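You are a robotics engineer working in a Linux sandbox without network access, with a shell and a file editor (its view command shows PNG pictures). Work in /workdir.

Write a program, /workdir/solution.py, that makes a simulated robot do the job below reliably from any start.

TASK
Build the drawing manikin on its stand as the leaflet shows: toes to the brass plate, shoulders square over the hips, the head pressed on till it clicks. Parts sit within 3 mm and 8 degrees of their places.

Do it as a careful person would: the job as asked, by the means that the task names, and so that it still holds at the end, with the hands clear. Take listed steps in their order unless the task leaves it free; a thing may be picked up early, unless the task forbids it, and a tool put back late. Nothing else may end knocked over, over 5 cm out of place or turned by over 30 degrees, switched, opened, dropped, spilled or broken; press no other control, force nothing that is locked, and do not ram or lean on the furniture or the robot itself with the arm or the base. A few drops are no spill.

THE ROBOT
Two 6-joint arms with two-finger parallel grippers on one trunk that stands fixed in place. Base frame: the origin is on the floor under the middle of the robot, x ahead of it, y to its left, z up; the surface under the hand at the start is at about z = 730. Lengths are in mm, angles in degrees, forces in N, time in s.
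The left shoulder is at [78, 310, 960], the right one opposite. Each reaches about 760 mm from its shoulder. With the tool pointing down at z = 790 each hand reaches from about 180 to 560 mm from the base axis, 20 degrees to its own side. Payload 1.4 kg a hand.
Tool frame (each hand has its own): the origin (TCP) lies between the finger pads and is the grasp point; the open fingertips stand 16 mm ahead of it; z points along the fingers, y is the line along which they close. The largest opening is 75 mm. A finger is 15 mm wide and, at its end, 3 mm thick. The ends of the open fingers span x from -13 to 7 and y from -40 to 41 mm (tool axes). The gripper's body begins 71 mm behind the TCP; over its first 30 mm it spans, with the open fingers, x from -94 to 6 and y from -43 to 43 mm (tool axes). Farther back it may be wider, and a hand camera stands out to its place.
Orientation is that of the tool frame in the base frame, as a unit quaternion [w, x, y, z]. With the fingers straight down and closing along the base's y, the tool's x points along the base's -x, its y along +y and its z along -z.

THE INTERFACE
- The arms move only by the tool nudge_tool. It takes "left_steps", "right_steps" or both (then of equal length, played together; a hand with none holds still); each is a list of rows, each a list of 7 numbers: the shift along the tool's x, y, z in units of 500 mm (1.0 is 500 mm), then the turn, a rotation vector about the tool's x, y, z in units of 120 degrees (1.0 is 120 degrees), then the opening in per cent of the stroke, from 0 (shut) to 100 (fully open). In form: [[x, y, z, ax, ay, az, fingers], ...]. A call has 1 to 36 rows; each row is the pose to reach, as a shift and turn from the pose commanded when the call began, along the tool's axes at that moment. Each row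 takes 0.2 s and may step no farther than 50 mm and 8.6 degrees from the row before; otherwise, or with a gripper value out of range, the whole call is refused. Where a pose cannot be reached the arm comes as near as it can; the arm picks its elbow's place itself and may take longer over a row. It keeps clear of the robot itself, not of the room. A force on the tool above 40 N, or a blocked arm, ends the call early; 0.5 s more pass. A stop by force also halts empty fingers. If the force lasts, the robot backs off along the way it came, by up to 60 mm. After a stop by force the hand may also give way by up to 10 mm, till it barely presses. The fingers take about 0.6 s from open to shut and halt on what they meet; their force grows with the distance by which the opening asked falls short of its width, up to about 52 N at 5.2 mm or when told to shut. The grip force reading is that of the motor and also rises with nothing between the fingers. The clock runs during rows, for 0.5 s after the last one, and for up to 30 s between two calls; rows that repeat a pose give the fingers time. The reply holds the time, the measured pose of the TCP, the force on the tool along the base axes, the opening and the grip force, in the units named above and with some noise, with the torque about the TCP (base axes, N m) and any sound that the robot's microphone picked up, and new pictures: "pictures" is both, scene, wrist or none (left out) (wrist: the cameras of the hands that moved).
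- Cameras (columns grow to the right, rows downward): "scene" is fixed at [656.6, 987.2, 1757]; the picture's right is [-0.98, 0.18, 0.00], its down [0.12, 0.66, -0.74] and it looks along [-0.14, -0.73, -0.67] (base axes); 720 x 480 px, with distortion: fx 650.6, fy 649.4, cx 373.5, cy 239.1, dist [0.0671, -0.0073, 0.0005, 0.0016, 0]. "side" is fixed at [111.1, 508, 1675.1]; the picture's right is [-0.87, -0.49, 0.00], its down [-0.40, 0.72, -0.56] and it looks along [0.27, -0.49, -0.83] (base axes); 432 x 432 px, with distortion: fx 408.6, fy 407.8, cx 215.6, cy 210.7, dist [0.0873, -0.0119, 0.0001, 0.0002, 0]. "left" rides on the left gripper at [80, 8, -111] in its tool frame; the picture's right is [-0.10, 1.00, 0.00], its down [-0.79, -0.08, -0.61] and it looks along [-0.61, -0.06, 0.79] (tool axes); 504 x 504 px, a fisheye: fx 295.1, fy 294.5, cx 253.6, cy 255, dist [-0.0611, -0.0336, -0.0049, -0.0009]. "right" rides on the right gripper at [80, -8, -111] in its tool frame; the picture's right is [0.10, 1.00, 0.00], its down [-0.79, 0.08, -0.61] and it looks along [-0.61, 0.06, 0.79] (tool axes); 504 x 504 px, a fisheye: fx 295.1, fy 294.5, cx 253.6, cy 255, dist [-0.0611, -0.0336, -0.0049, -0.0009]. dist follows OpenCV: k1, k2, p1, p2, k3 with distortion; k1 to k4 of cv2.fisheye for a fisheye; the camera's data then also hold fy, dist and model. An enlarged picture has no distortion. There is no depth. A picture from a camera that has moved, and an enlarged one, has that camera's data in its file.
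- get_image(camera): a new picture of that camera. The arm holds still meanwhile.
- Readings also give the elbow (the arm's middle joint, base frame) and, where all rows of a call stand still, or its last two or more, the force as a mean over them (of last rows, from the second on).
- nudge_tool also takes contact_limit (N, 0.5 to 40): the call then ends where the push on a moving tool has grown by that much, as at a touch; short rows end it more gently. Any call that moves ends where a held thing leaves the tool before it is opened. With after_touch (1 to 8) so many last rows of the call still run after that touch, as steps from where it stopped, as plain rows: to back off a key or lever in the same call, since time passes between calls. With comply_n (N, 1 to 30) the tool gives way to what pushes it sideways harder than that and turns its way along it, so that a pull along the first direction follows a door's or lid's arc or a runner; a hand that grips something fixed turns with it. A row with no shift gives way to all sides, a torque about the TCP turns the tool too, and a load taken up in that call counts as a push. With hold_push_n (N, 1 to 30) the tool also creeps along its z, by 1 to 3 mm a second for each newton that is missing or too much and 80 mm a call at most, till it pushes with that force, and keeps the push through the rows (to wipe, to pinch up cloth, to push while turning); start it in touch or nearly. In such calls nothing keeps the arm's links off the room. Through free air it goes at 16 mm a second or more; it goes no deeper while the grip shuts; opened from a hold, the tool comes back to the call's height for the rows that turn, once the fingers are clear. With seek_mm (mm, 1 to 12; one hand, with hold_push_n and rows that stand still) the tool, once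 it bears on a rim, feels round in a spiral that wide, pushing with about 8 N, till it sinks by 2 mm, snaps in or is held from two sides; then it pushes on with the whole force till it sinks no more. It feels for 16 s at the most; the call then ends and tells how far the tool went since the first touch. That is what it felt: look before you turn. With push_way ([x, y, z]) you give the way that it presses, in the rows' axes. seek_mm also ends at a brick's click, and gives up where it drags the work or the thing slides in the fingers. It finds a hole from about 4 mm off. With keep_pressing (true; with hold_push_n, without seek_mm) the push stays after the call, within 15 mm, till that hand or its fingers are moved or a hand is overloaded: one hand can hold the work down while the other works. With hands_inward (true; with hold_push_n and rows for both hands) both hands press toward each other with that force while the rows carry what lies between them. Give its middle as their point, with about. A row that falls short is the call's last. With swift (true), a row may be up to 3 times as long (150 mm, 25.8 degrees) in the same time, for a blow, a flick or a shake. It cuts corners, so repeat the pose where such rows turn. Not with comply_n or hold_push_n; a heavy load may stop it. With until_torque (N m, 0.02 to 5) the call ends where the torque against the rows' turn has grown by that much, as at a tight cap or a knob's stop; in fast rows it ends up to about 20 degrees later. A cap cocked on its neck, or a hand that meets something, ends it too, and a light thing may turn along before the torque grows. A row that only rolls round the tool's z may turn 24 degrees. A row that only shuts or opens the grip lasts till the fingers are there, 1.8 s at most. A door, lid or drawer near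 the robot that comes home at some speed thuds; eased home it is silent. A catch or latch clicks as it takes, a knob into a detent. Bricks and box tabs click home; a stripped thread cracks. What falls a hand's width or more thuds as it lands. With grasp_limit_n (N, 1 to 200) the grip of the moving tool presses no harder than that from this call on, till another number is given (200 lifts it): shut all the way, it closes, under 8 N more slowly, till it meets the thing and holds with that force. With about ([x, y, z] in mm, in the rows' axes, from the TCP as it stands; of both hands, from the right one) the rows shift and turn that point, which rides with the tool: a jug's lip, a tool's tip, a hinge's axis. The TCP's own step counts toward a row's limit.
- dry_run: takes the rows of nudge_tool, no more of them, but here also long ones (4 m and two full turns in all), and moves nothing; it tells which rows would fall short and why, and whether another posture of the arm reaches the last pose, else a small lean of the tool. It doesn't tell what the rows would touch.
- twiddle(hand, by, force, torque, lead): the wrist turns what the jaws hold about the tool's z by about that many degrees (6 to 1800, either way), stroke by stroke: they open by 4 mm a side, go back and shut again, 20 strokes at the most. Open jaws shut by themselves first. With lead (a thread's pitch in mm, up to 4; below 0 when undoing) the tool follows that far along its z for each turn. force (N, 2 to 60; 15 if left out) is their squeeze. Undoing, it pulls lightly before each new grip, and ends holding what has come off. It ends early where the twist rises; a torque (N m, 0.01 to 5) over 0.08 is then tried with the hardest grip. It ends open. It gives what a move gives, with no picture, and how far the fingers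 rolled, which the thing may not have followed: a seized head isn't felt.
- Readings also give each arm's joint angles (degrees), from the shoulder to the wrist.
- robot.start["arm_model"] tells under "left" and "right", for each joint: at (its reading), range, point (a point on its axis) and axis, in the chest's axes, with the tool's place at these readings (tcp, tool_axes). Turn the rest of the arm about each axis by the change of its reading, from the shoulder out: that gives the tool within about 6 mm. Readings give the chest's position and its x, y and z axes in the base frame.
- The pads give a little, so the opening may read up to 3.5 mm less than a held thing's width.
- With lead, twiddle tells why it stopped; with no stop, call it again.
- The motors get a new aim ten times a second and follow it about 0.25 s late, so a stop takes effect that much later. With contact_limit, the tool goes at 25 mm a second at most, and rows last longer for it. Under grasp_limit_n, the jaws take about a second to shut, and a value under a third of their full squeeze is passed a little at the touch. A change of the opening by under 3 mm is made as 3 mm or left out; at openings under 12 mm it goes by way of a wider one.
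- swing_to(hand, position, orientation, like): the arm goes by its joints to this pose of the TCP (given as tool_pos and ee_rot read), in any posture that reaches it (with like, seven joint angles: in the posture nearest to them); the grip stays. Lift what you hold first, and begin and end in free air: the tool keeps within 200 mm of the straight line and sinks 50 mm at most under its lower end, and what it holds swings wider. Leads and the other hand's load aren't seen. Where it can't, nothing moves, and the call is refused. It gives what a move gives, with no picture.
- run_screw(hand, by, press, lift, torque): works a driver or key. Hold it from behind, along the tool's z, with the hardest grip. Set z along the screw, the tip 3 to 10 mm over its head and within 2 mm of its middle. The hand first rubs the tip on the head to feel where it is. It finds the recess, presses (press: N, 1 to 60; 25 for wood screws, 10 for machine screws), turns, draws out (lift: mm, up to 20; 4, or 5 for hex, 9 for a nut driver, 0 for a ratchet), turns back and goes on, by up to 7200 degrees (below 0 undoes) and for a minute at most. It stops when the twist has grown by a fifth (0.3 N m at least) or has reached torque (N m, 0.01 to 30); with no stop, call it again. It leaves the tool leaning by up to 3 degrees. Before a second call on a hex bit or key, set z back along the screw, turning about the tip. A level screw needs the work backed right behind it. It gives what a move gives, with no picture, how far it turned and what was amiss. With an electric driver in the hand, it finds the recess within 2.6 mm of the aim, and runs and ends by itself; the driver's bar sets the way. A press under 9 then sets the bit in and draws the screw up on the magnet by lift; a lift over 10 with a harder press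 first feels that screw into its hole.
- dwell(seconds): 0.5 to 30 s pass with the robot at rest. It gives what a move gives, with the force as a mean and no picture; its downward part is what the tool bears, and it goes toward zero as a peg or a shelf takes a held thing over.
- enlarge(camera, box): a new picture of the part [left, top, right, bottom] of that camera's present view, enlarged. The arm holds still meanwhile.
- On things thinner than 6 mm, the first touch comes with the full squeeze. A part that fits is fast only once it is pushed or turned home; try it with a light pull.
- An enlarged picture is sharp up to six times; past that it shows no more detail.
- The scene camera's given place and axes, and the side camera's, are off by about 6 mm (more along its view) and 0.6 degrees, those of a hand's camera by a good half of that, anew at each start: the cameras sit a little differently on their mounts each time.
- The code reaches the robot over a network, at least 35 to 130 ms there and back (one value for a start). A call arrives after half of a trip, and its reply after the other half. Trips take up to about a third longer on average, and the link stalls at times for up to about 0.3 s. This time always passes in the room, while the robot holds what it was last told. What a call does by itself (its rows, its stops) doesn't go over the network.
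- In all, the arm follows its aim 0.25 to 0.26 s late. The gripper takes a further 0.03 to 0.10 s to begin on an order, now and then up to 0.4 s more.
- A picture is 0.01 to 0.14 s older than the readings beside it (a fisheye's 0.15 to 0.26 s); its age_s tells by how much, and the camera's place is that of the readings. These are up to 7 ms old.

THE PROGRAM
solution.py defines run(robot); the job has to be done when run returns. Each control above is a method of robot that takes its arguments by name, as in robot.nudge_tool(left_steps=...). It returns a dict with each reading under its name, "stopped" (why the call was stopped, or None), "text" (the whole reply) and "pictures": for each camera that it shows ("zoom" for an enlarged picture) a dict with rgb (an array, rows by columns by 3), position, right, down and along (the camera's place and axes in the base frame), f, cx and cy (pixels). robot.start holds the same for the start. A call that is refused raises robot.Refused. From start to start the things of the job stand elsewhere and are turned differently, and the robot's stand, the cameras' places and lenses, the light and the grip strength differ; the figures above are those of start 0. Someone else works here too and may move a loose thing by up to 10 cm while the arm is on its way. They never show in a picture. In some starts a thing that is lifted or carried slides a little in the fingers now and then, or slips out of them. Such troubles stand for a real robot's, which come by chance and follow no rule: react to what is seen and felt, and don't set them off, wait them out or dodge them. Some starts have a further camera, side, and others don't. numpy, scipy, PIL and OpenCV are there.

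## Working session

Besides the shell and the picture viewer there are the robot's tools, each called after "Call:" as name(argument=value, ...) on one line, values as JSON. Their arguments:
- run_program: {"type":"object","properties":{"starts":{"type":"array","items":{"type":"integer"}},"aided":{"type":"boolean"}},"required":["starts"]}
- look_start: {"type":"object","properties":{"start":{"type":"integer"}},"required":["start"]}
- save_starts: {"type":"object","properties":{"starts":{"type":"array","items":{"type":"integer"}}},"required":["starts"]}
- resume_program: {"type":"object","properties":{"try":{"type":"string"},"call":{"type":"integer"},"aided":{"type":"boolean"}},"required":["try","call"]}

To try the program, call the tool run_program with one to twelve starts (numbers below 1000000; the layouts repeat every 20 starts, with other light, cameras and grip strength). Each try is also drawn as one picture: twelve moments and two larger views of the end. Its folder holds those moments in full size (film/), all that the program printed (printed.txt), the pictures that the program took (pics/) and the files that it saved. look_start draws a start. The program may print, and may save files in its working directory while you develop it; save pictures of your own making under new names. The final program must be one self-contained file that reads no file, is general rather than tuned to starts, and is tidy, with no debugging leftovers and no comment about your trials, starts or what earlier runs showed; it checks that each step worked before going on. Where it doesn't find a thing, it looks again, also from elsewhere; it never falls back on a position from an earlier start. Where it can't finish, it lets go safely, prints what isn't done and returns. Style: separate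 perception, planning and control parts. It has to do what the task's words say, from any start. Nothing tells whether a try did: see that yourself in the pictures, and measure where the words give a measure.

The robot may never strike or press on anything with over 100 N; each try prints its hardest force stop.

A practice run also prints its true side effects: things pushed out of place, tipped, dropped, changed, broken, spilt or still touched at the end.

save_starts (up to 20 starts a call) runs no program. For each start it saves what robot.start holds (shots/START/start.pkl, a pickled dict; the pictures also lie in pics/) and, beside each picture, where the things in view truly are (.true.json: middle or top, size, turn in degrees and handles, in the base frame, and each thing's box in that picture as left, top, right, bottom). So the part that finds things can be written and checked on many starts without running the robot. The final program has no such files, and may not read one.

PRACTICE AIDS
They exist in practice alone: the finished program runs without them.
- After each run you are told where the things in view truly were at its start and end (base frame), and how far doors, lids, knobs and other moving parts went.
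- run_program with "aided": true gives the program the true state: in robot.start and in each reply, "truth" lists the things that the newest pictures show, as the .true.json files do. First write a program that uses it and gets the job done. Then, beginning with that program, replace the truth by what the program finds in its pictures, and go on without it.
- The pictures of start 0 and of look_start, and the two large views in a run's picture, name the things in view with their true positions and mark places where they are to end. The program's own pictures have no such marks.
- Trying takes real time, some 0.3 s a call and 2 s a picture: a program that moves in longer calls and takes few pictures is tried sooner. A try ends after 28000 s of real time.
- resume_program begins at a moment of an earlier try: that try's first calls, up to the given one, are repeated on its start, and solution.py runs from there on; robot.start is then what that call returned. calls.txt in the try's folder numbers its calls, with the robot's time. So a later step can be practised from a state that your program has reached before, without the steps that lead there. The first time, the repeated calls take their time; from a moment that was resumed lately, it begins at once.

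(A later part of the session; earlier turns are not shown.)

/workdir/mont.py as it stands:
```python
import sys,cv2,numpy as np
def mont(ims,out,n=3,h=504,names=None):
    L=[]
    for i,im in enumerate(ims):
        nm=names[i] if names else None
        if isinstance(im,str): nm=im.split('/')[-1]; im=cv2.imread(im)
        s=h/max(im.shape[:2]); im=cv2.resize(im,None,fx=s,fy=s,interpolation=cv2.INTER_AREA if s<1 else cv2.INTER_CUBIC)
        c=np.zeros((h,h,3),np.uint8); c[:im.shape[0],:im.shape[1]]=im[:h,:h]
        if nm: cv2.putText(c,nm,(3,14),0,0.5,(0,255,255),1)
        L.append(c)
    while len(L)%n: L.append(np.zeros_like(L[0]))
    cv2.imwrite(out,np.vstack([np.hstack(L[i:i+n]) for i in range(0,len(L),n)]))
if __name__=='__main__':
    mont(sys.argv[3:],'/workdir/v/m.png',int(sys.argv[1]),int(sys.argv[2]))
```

View /workdir/v/a.png

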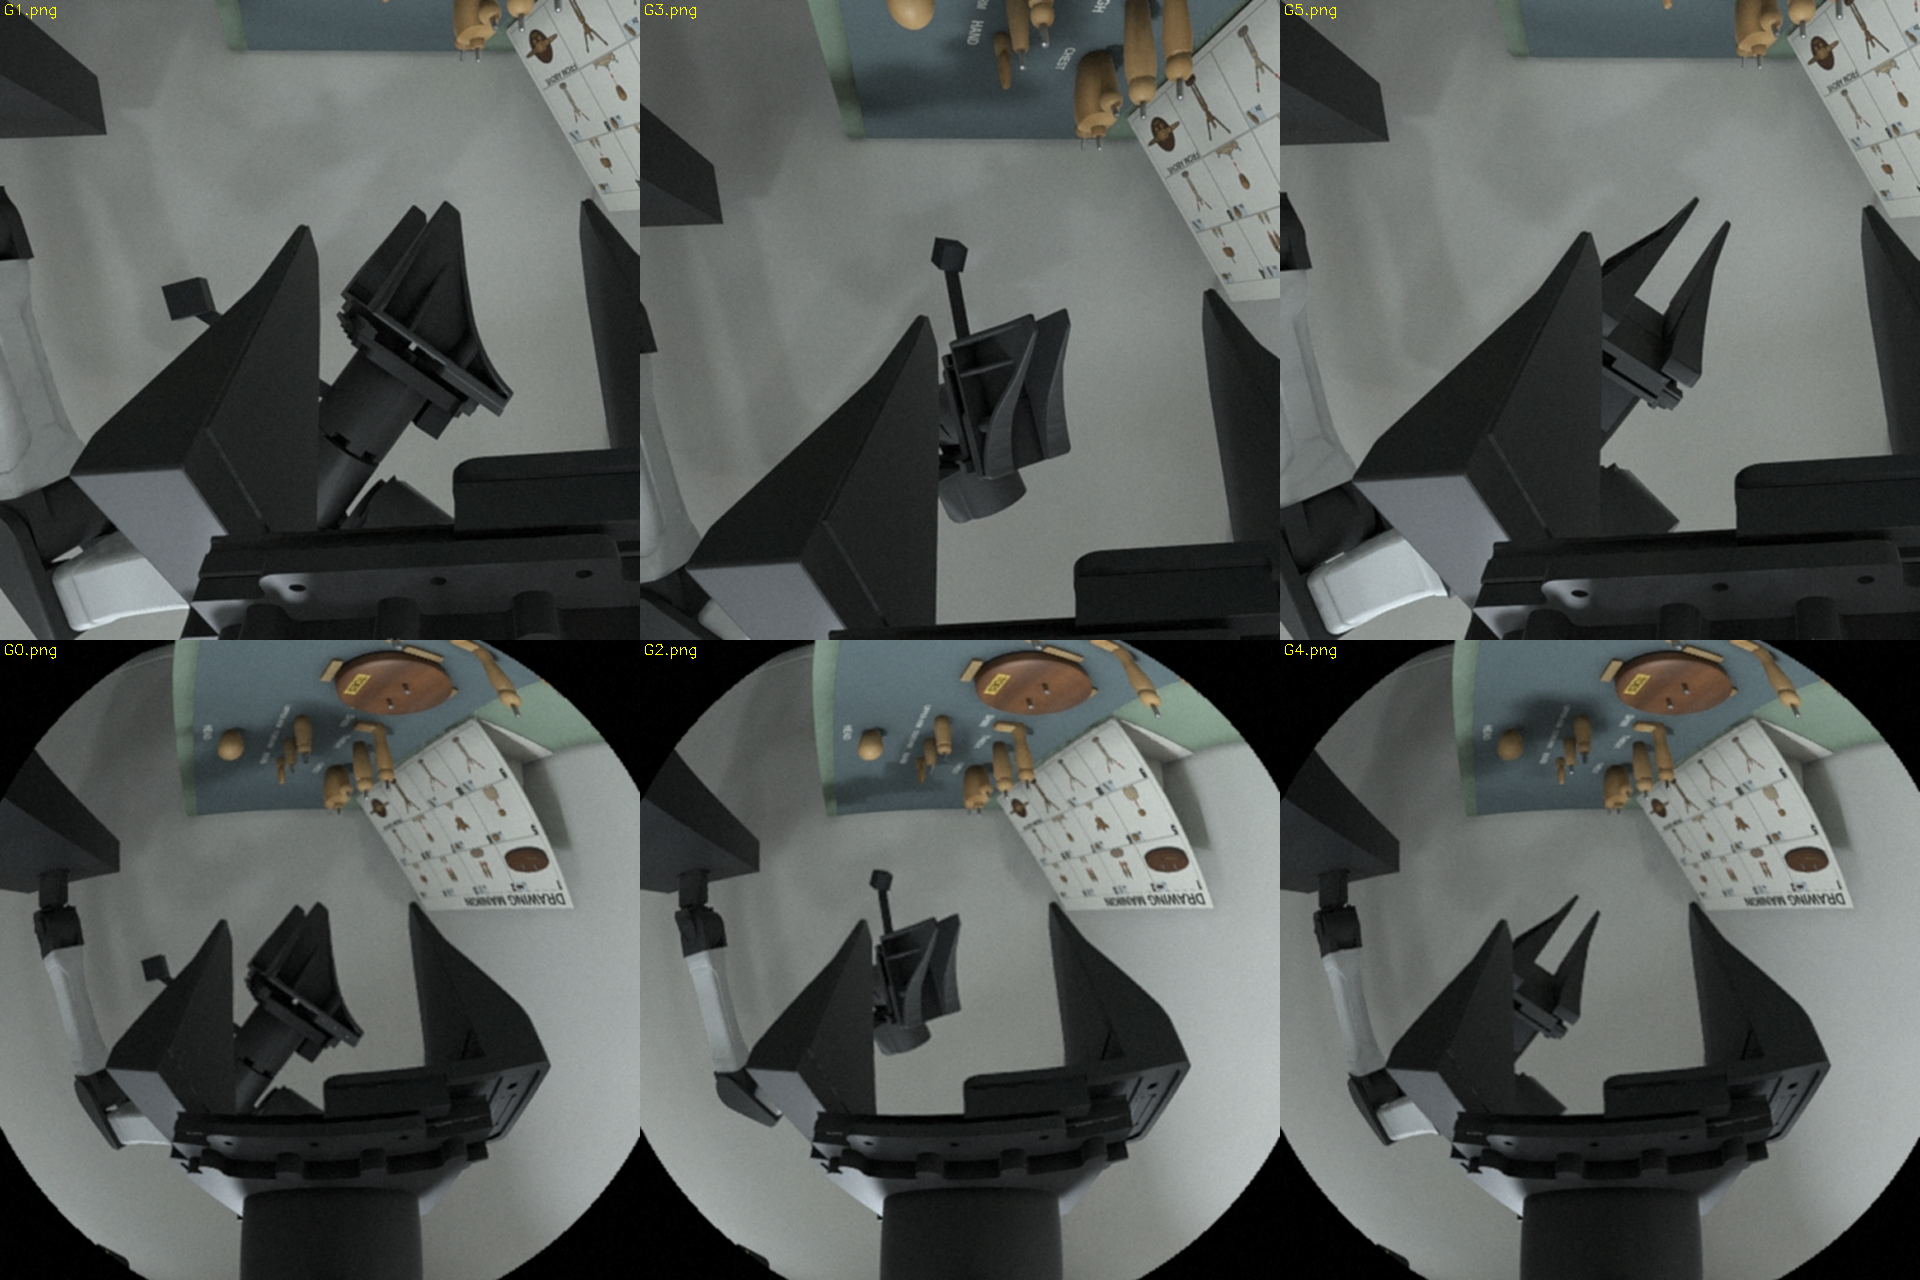

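View /workdir/v/m.png

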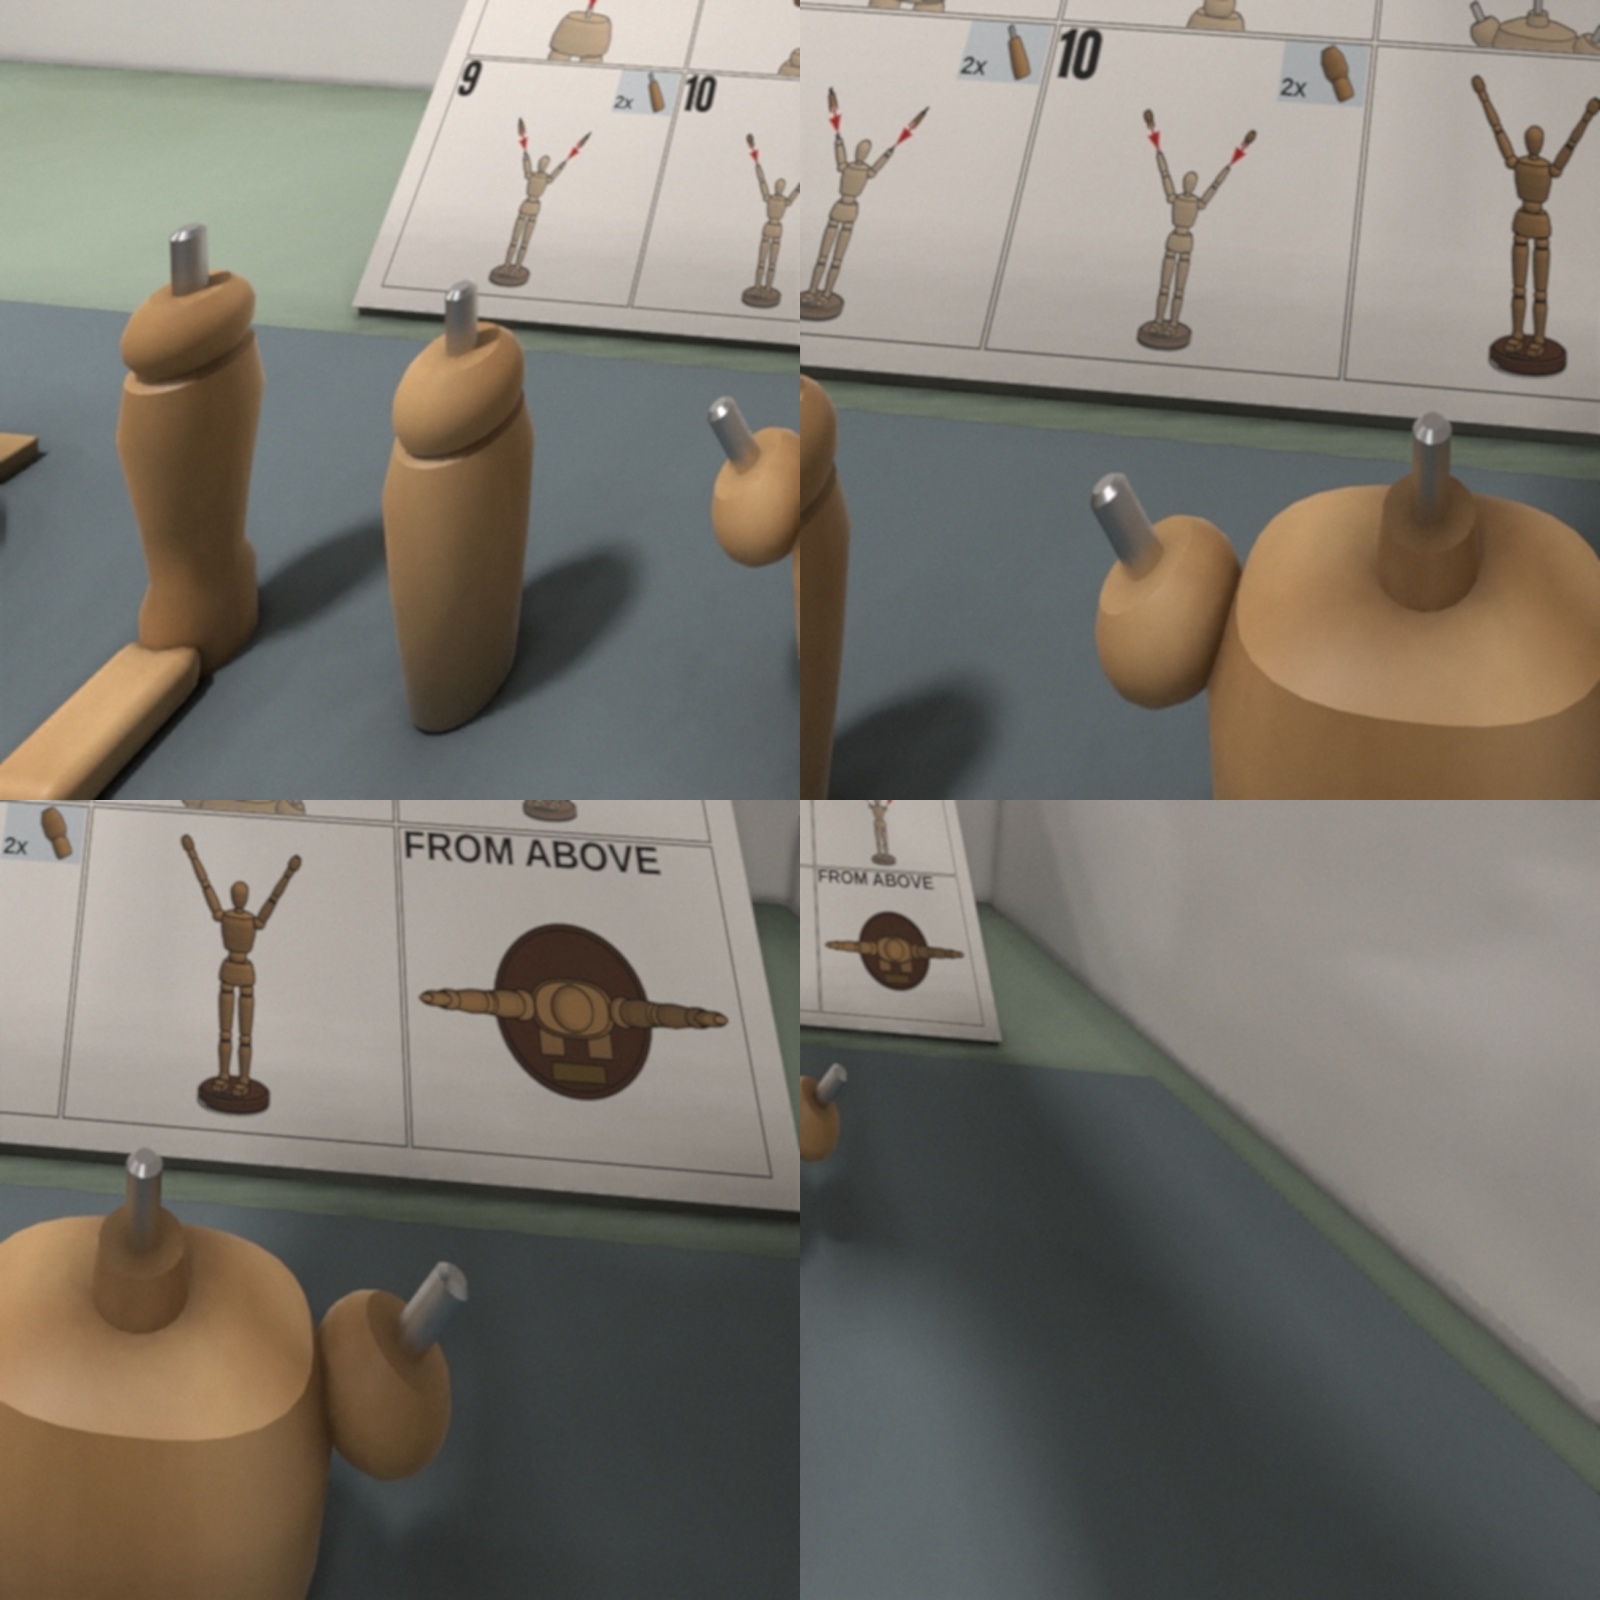

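View /workdir/v/all_right.png

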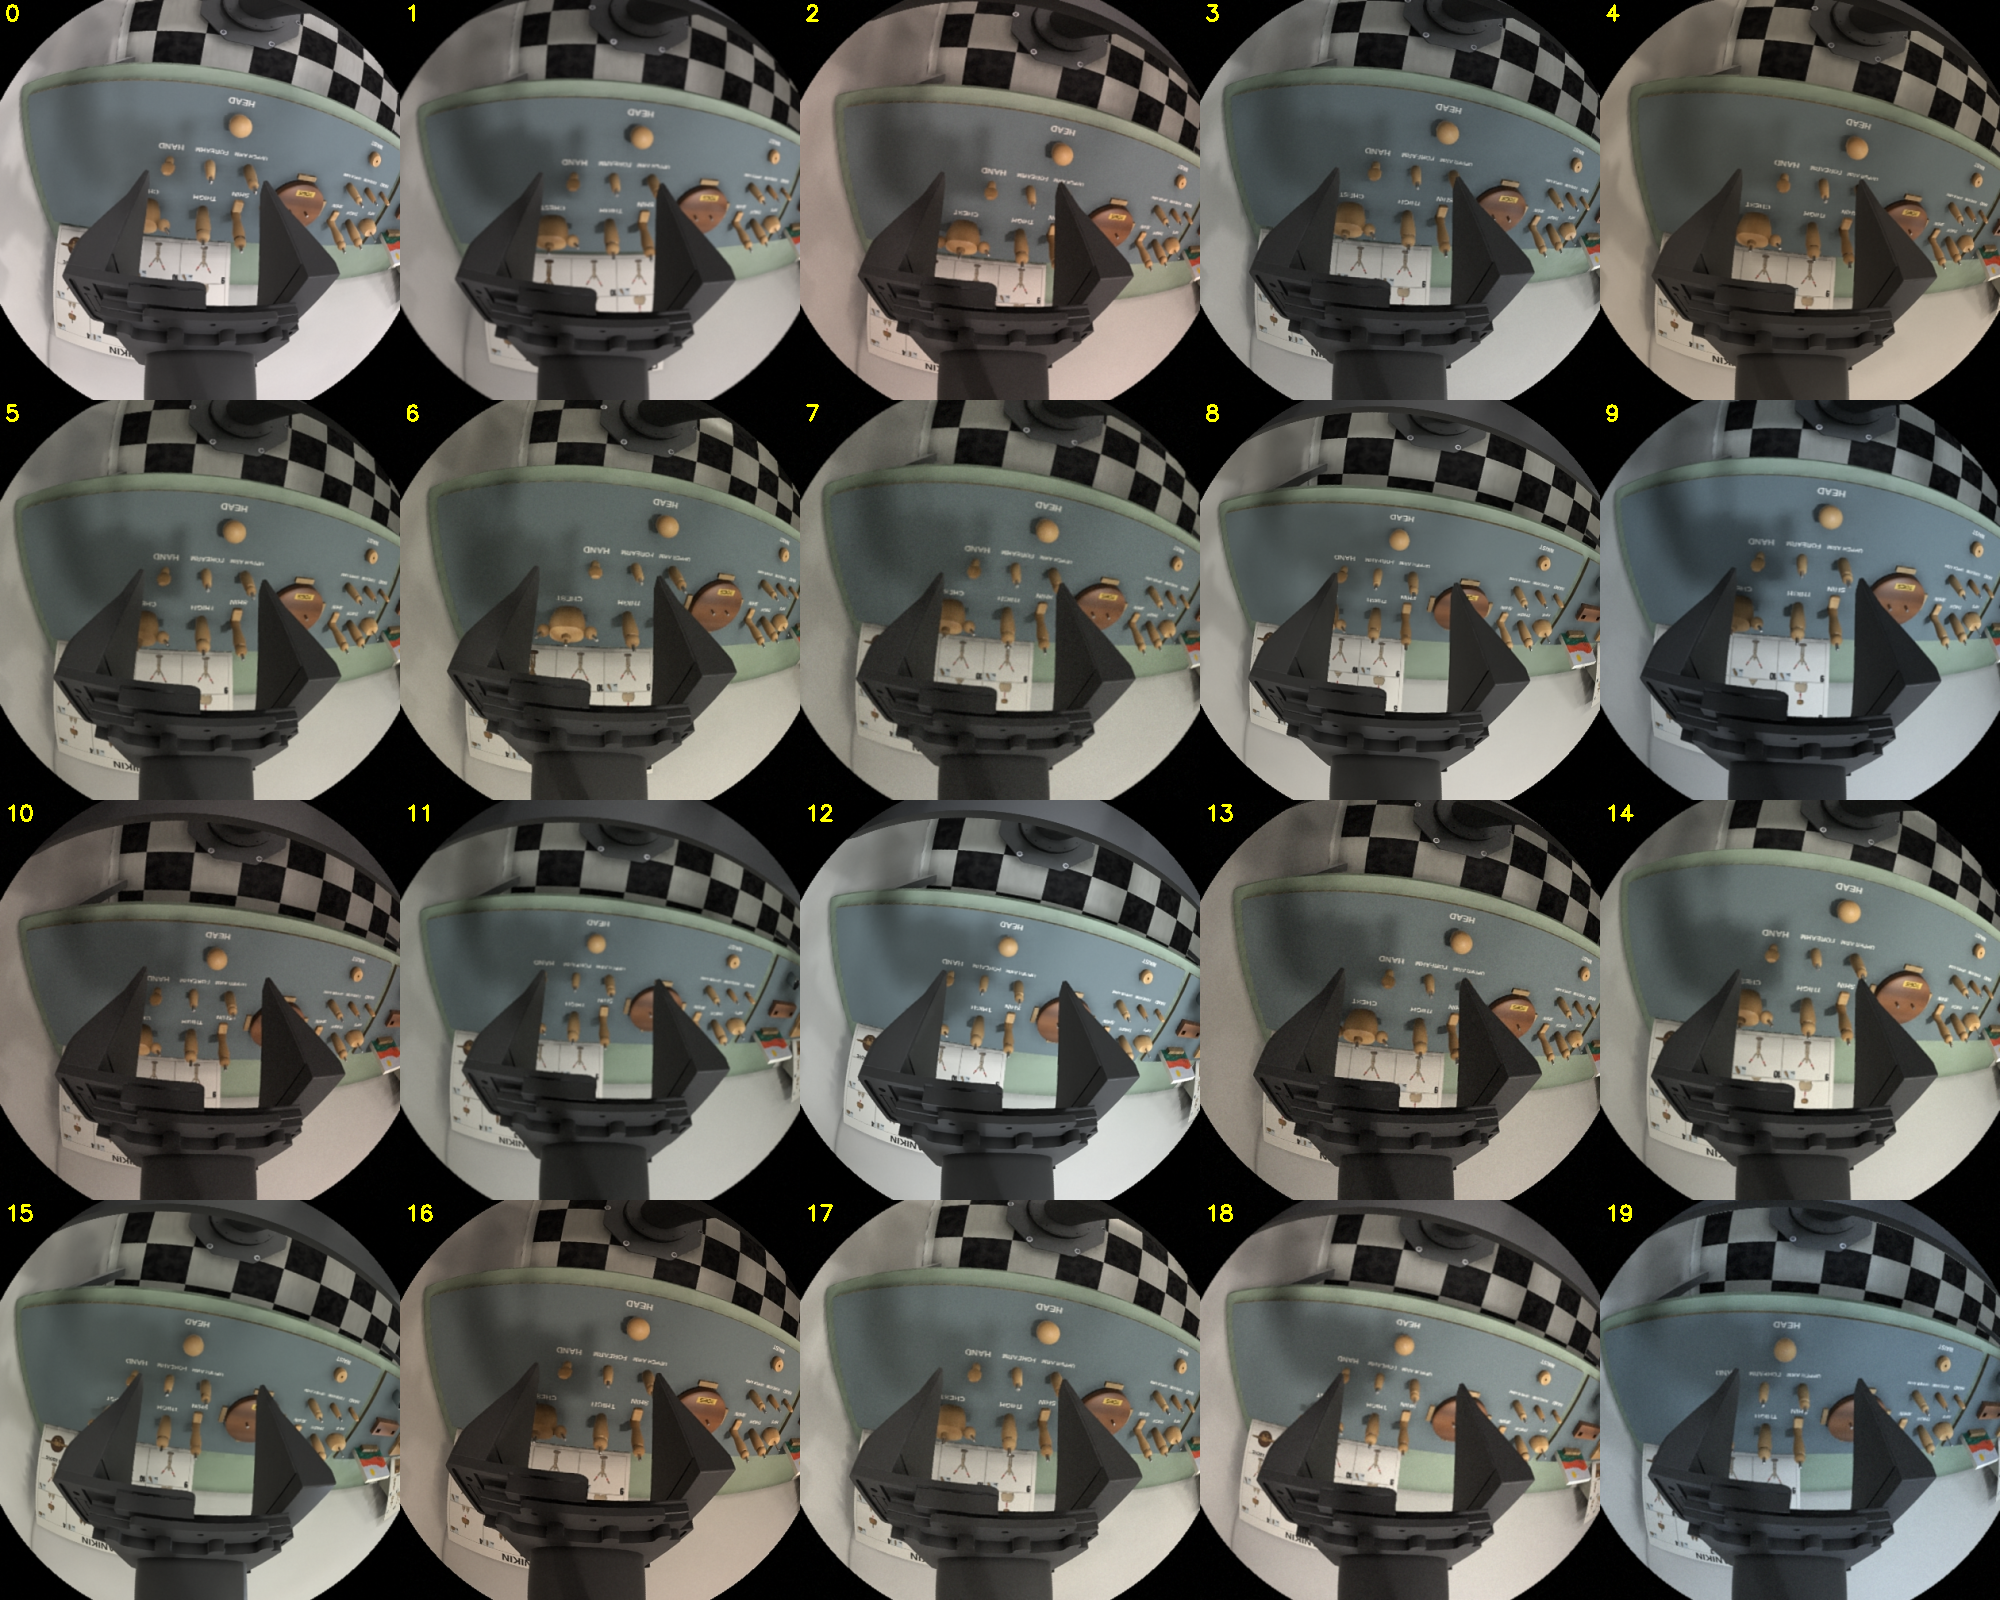

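```bash
cd /workdir; python3 -c "
import pickle,cv2,numpy as np
from mont import mont
ims=[];nm=[]
for i in range(20):
  for cam in ['right','left']:
    s=pickle.load(open(f'shots/{i}/start.pkl','rb'))
    im=cv2.GaussianBlur(s['pictures'][cam]['rgb'].astype(np.float32),(0,0),0.8)[90:340]
    L=np.log(im+4); ok=im.max(2)>45
    u=(L[...,0]-L[...,2])[ok]; v=(L[...,0]-L[...,1])[ok]
    H,_,_=np.histogram2d(v,u,bins=[130,170],range=[[-.5,.8],[-.5,1.2]])
    g=cv2.applyColorMap(np.clip(np.log1p(H)*45,0,255).astype(np.uint8),cv2.COLORMAP_JET)
    g[50,:]=128;g[:,50]=128
    ims.append(g);nm.append(f'{i}{cam[0]}')
mont(ims,'v/m.png',8,240,nm)
for i in range(20):
    s=pickle.load(open(f'shots/{i}/start.pkl','rb'))
    print([(s['pictures'][c]['f'],s['pictures'][c]['cx'],s['pictures'][c]['cy'],s['pictures'][c]['rgb'].shape[0]) for c in ['left','right','scene','side']],s['pictures']['left']['dist'])
"
```

```text
[(295.1, 253.6, 255.0, 504), (295.1, 253.6, 255.0, 504), (650.6, 373.5, 239.1, 480), (408.6, 215.6, 210.7, 432)] [-0.0611 -0.0336 -0.0049 -0.0009]
[(295.1, 253.6, 255.0, 504), (295.1, 253.6, 255.0, 504), (358.2, 373.5, 239.1, 480), (429.7, 215.6, 210.7, 432)] [-0.0611 -0.0336 -0.0049 -0.0009]
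[(295.1, 253.6, 255.0, 504), (295.1, 253.6, 255.0, 504), (468.0, 373.5, 239.1, 480), (447.0, 215.6, 210.7, 432)] [-0.0611 -0.0336 -0.0049 -0.0009]
[(295.1, 253.6, 255.0, 504), (295.1, 253.6, 255.0, 504), (620.7, 373.5, 239.1, 480), (407.7, 215.6, 210.7, 432)] [-0.0611 -0.0336 -0.0049 -0.0009]
[(295.1, 253.6, 255.0, 504), (295.1, 253.6, 255.0, 504), (650.6, 373.5, 239.1, 480), (583.0, 215.6, 210.7, 432)] [-0.0611 -0.0336 -0.0049 -0.0009]
[(295.1, 253.6, 255.0, 504), (295.1, 253.6, 255.0, 504), (587.7, 373.5, 239.1, 480), (583.0, 215.6, 210.7, 432)] [-0.0611 -0.0336 -0.0049 -0.0009]
[(295.1, 253.6, 255.0, 504), (295.1, 253.6, 255.0, 504), (628.5, 373.5, 239.1, 480), (583.0, 215.6, 210.7, 432)] [-0.0611 -0.0336 -0.0049 -0.0009]
[(295.1, 253.6, 255.0, 504), (295.1, 253.6, 255.0, 504), (650.6, 373.5, 239.1, 480), (432.3, 215.6, 210.7, 432)] [-0.0611 -0.0336 -0.0049 -0.0009]
[(295.1, 253.6, 255.0, 504), (295.1, 253.6, 255.0, 504), (650.6, 373.5, 239.1, 480), (583.0, 215.6, 210.7, 432)] [-0.0611 -0.0336 -0.0049 -0.0009]
[(295.1, 253.6, 255.0, 504), (295.1, 253.6, 255.0, 504), (482.5, 373.5, 239.1, 480), (583.0, 215.6, 210.7, 432)] [-0.0611 -0.0336 -0.0049 -0.0009]
[(295.1, 253.6, 255.0, 504), (295.1, 253.6, 255.0, 504), (602.8, 373.5, 239.1, 480), (416.6, 215.6, 210.7, 432)] [-0.0611 -0.0336 -0.0049 -0.0009]
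[(295.1, 253.6, 255.0, 504), (295.1, 253.6, 255.0, 504), (650.6, 373.5, 239.1, 480), (408.9, 215.6, 210.7, 432)] [-0.0611 -0.0336 -0.0049 -0.0009]
[(295.1, 253.6, 255.0, 504), (295.1, 253.6, 255.0, 504), (643.8, 373.5, 239.1, 480), (583.0, 215.6, 210.7, 432)] [-0.0611 -0.0336 -0.0049 -0.0009]
[(295.1, 253.6, 255.0, 504), (295.1, 253.6, 255.0, 504), (650.6, 373.5, 239.1, 480), (481.1, 215.6, 210.7, 432)] [-0.0611 -0.0336 -0.0049 -0.0009]
[(295.1, 253.6, 255.0, 504), (295.1, 253.6, 255.0, 504), (650.6, 373.5, 239.1, 480), (340.1, 215.6, 210.7, 432)] [-0.0611 -0.0336 -0.0049 -0.0009]
[(295.1, 253.6, 255.0, 504), (295.1, 253.6, 255.0, 504), (650.6, 373.5, 239.1, 480), (458.8, 215.6, 210.7, 432)] [-0.0611 -0.0336 -0.0049 -0.0009]
[(295.1, 253.6, 255.0, 504), (295.1, 253.6, 255.0, 504), (339.4, 373.5, 239.1, 480), (439.1, 215.6, 210.7, 432)] [-0.0611 -0.0336 -0.0049 -0.0009]
[(295.1, 253.6, 255.0, 504), (295.1, 253.6, 255.0, 504), (650.6, 373.5, 239.1, 480), (417.5, 215.6, 210.7, 432)] [-0.0611 -0.0336 -0.0049 -0.0009]
[(295.1, 253.6, 255.0, 504), (295.1, 253.6, 255.0, 504), (588.0, 373.5, 239.1, 480), (474.7, 215.6, 210.7, 432)] [-0.0611 -0.0336 -0.0049 -0.0009]
[(295.1, 253.6, 255.0, 504), (295.1, 253.6, 255.0, 504), (650.6, 373.5, 239.1, 480), (354.4, 215.6, 210.7, 432)] [-0.0611 -0.0336 -0.0049 -0.0009]
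```

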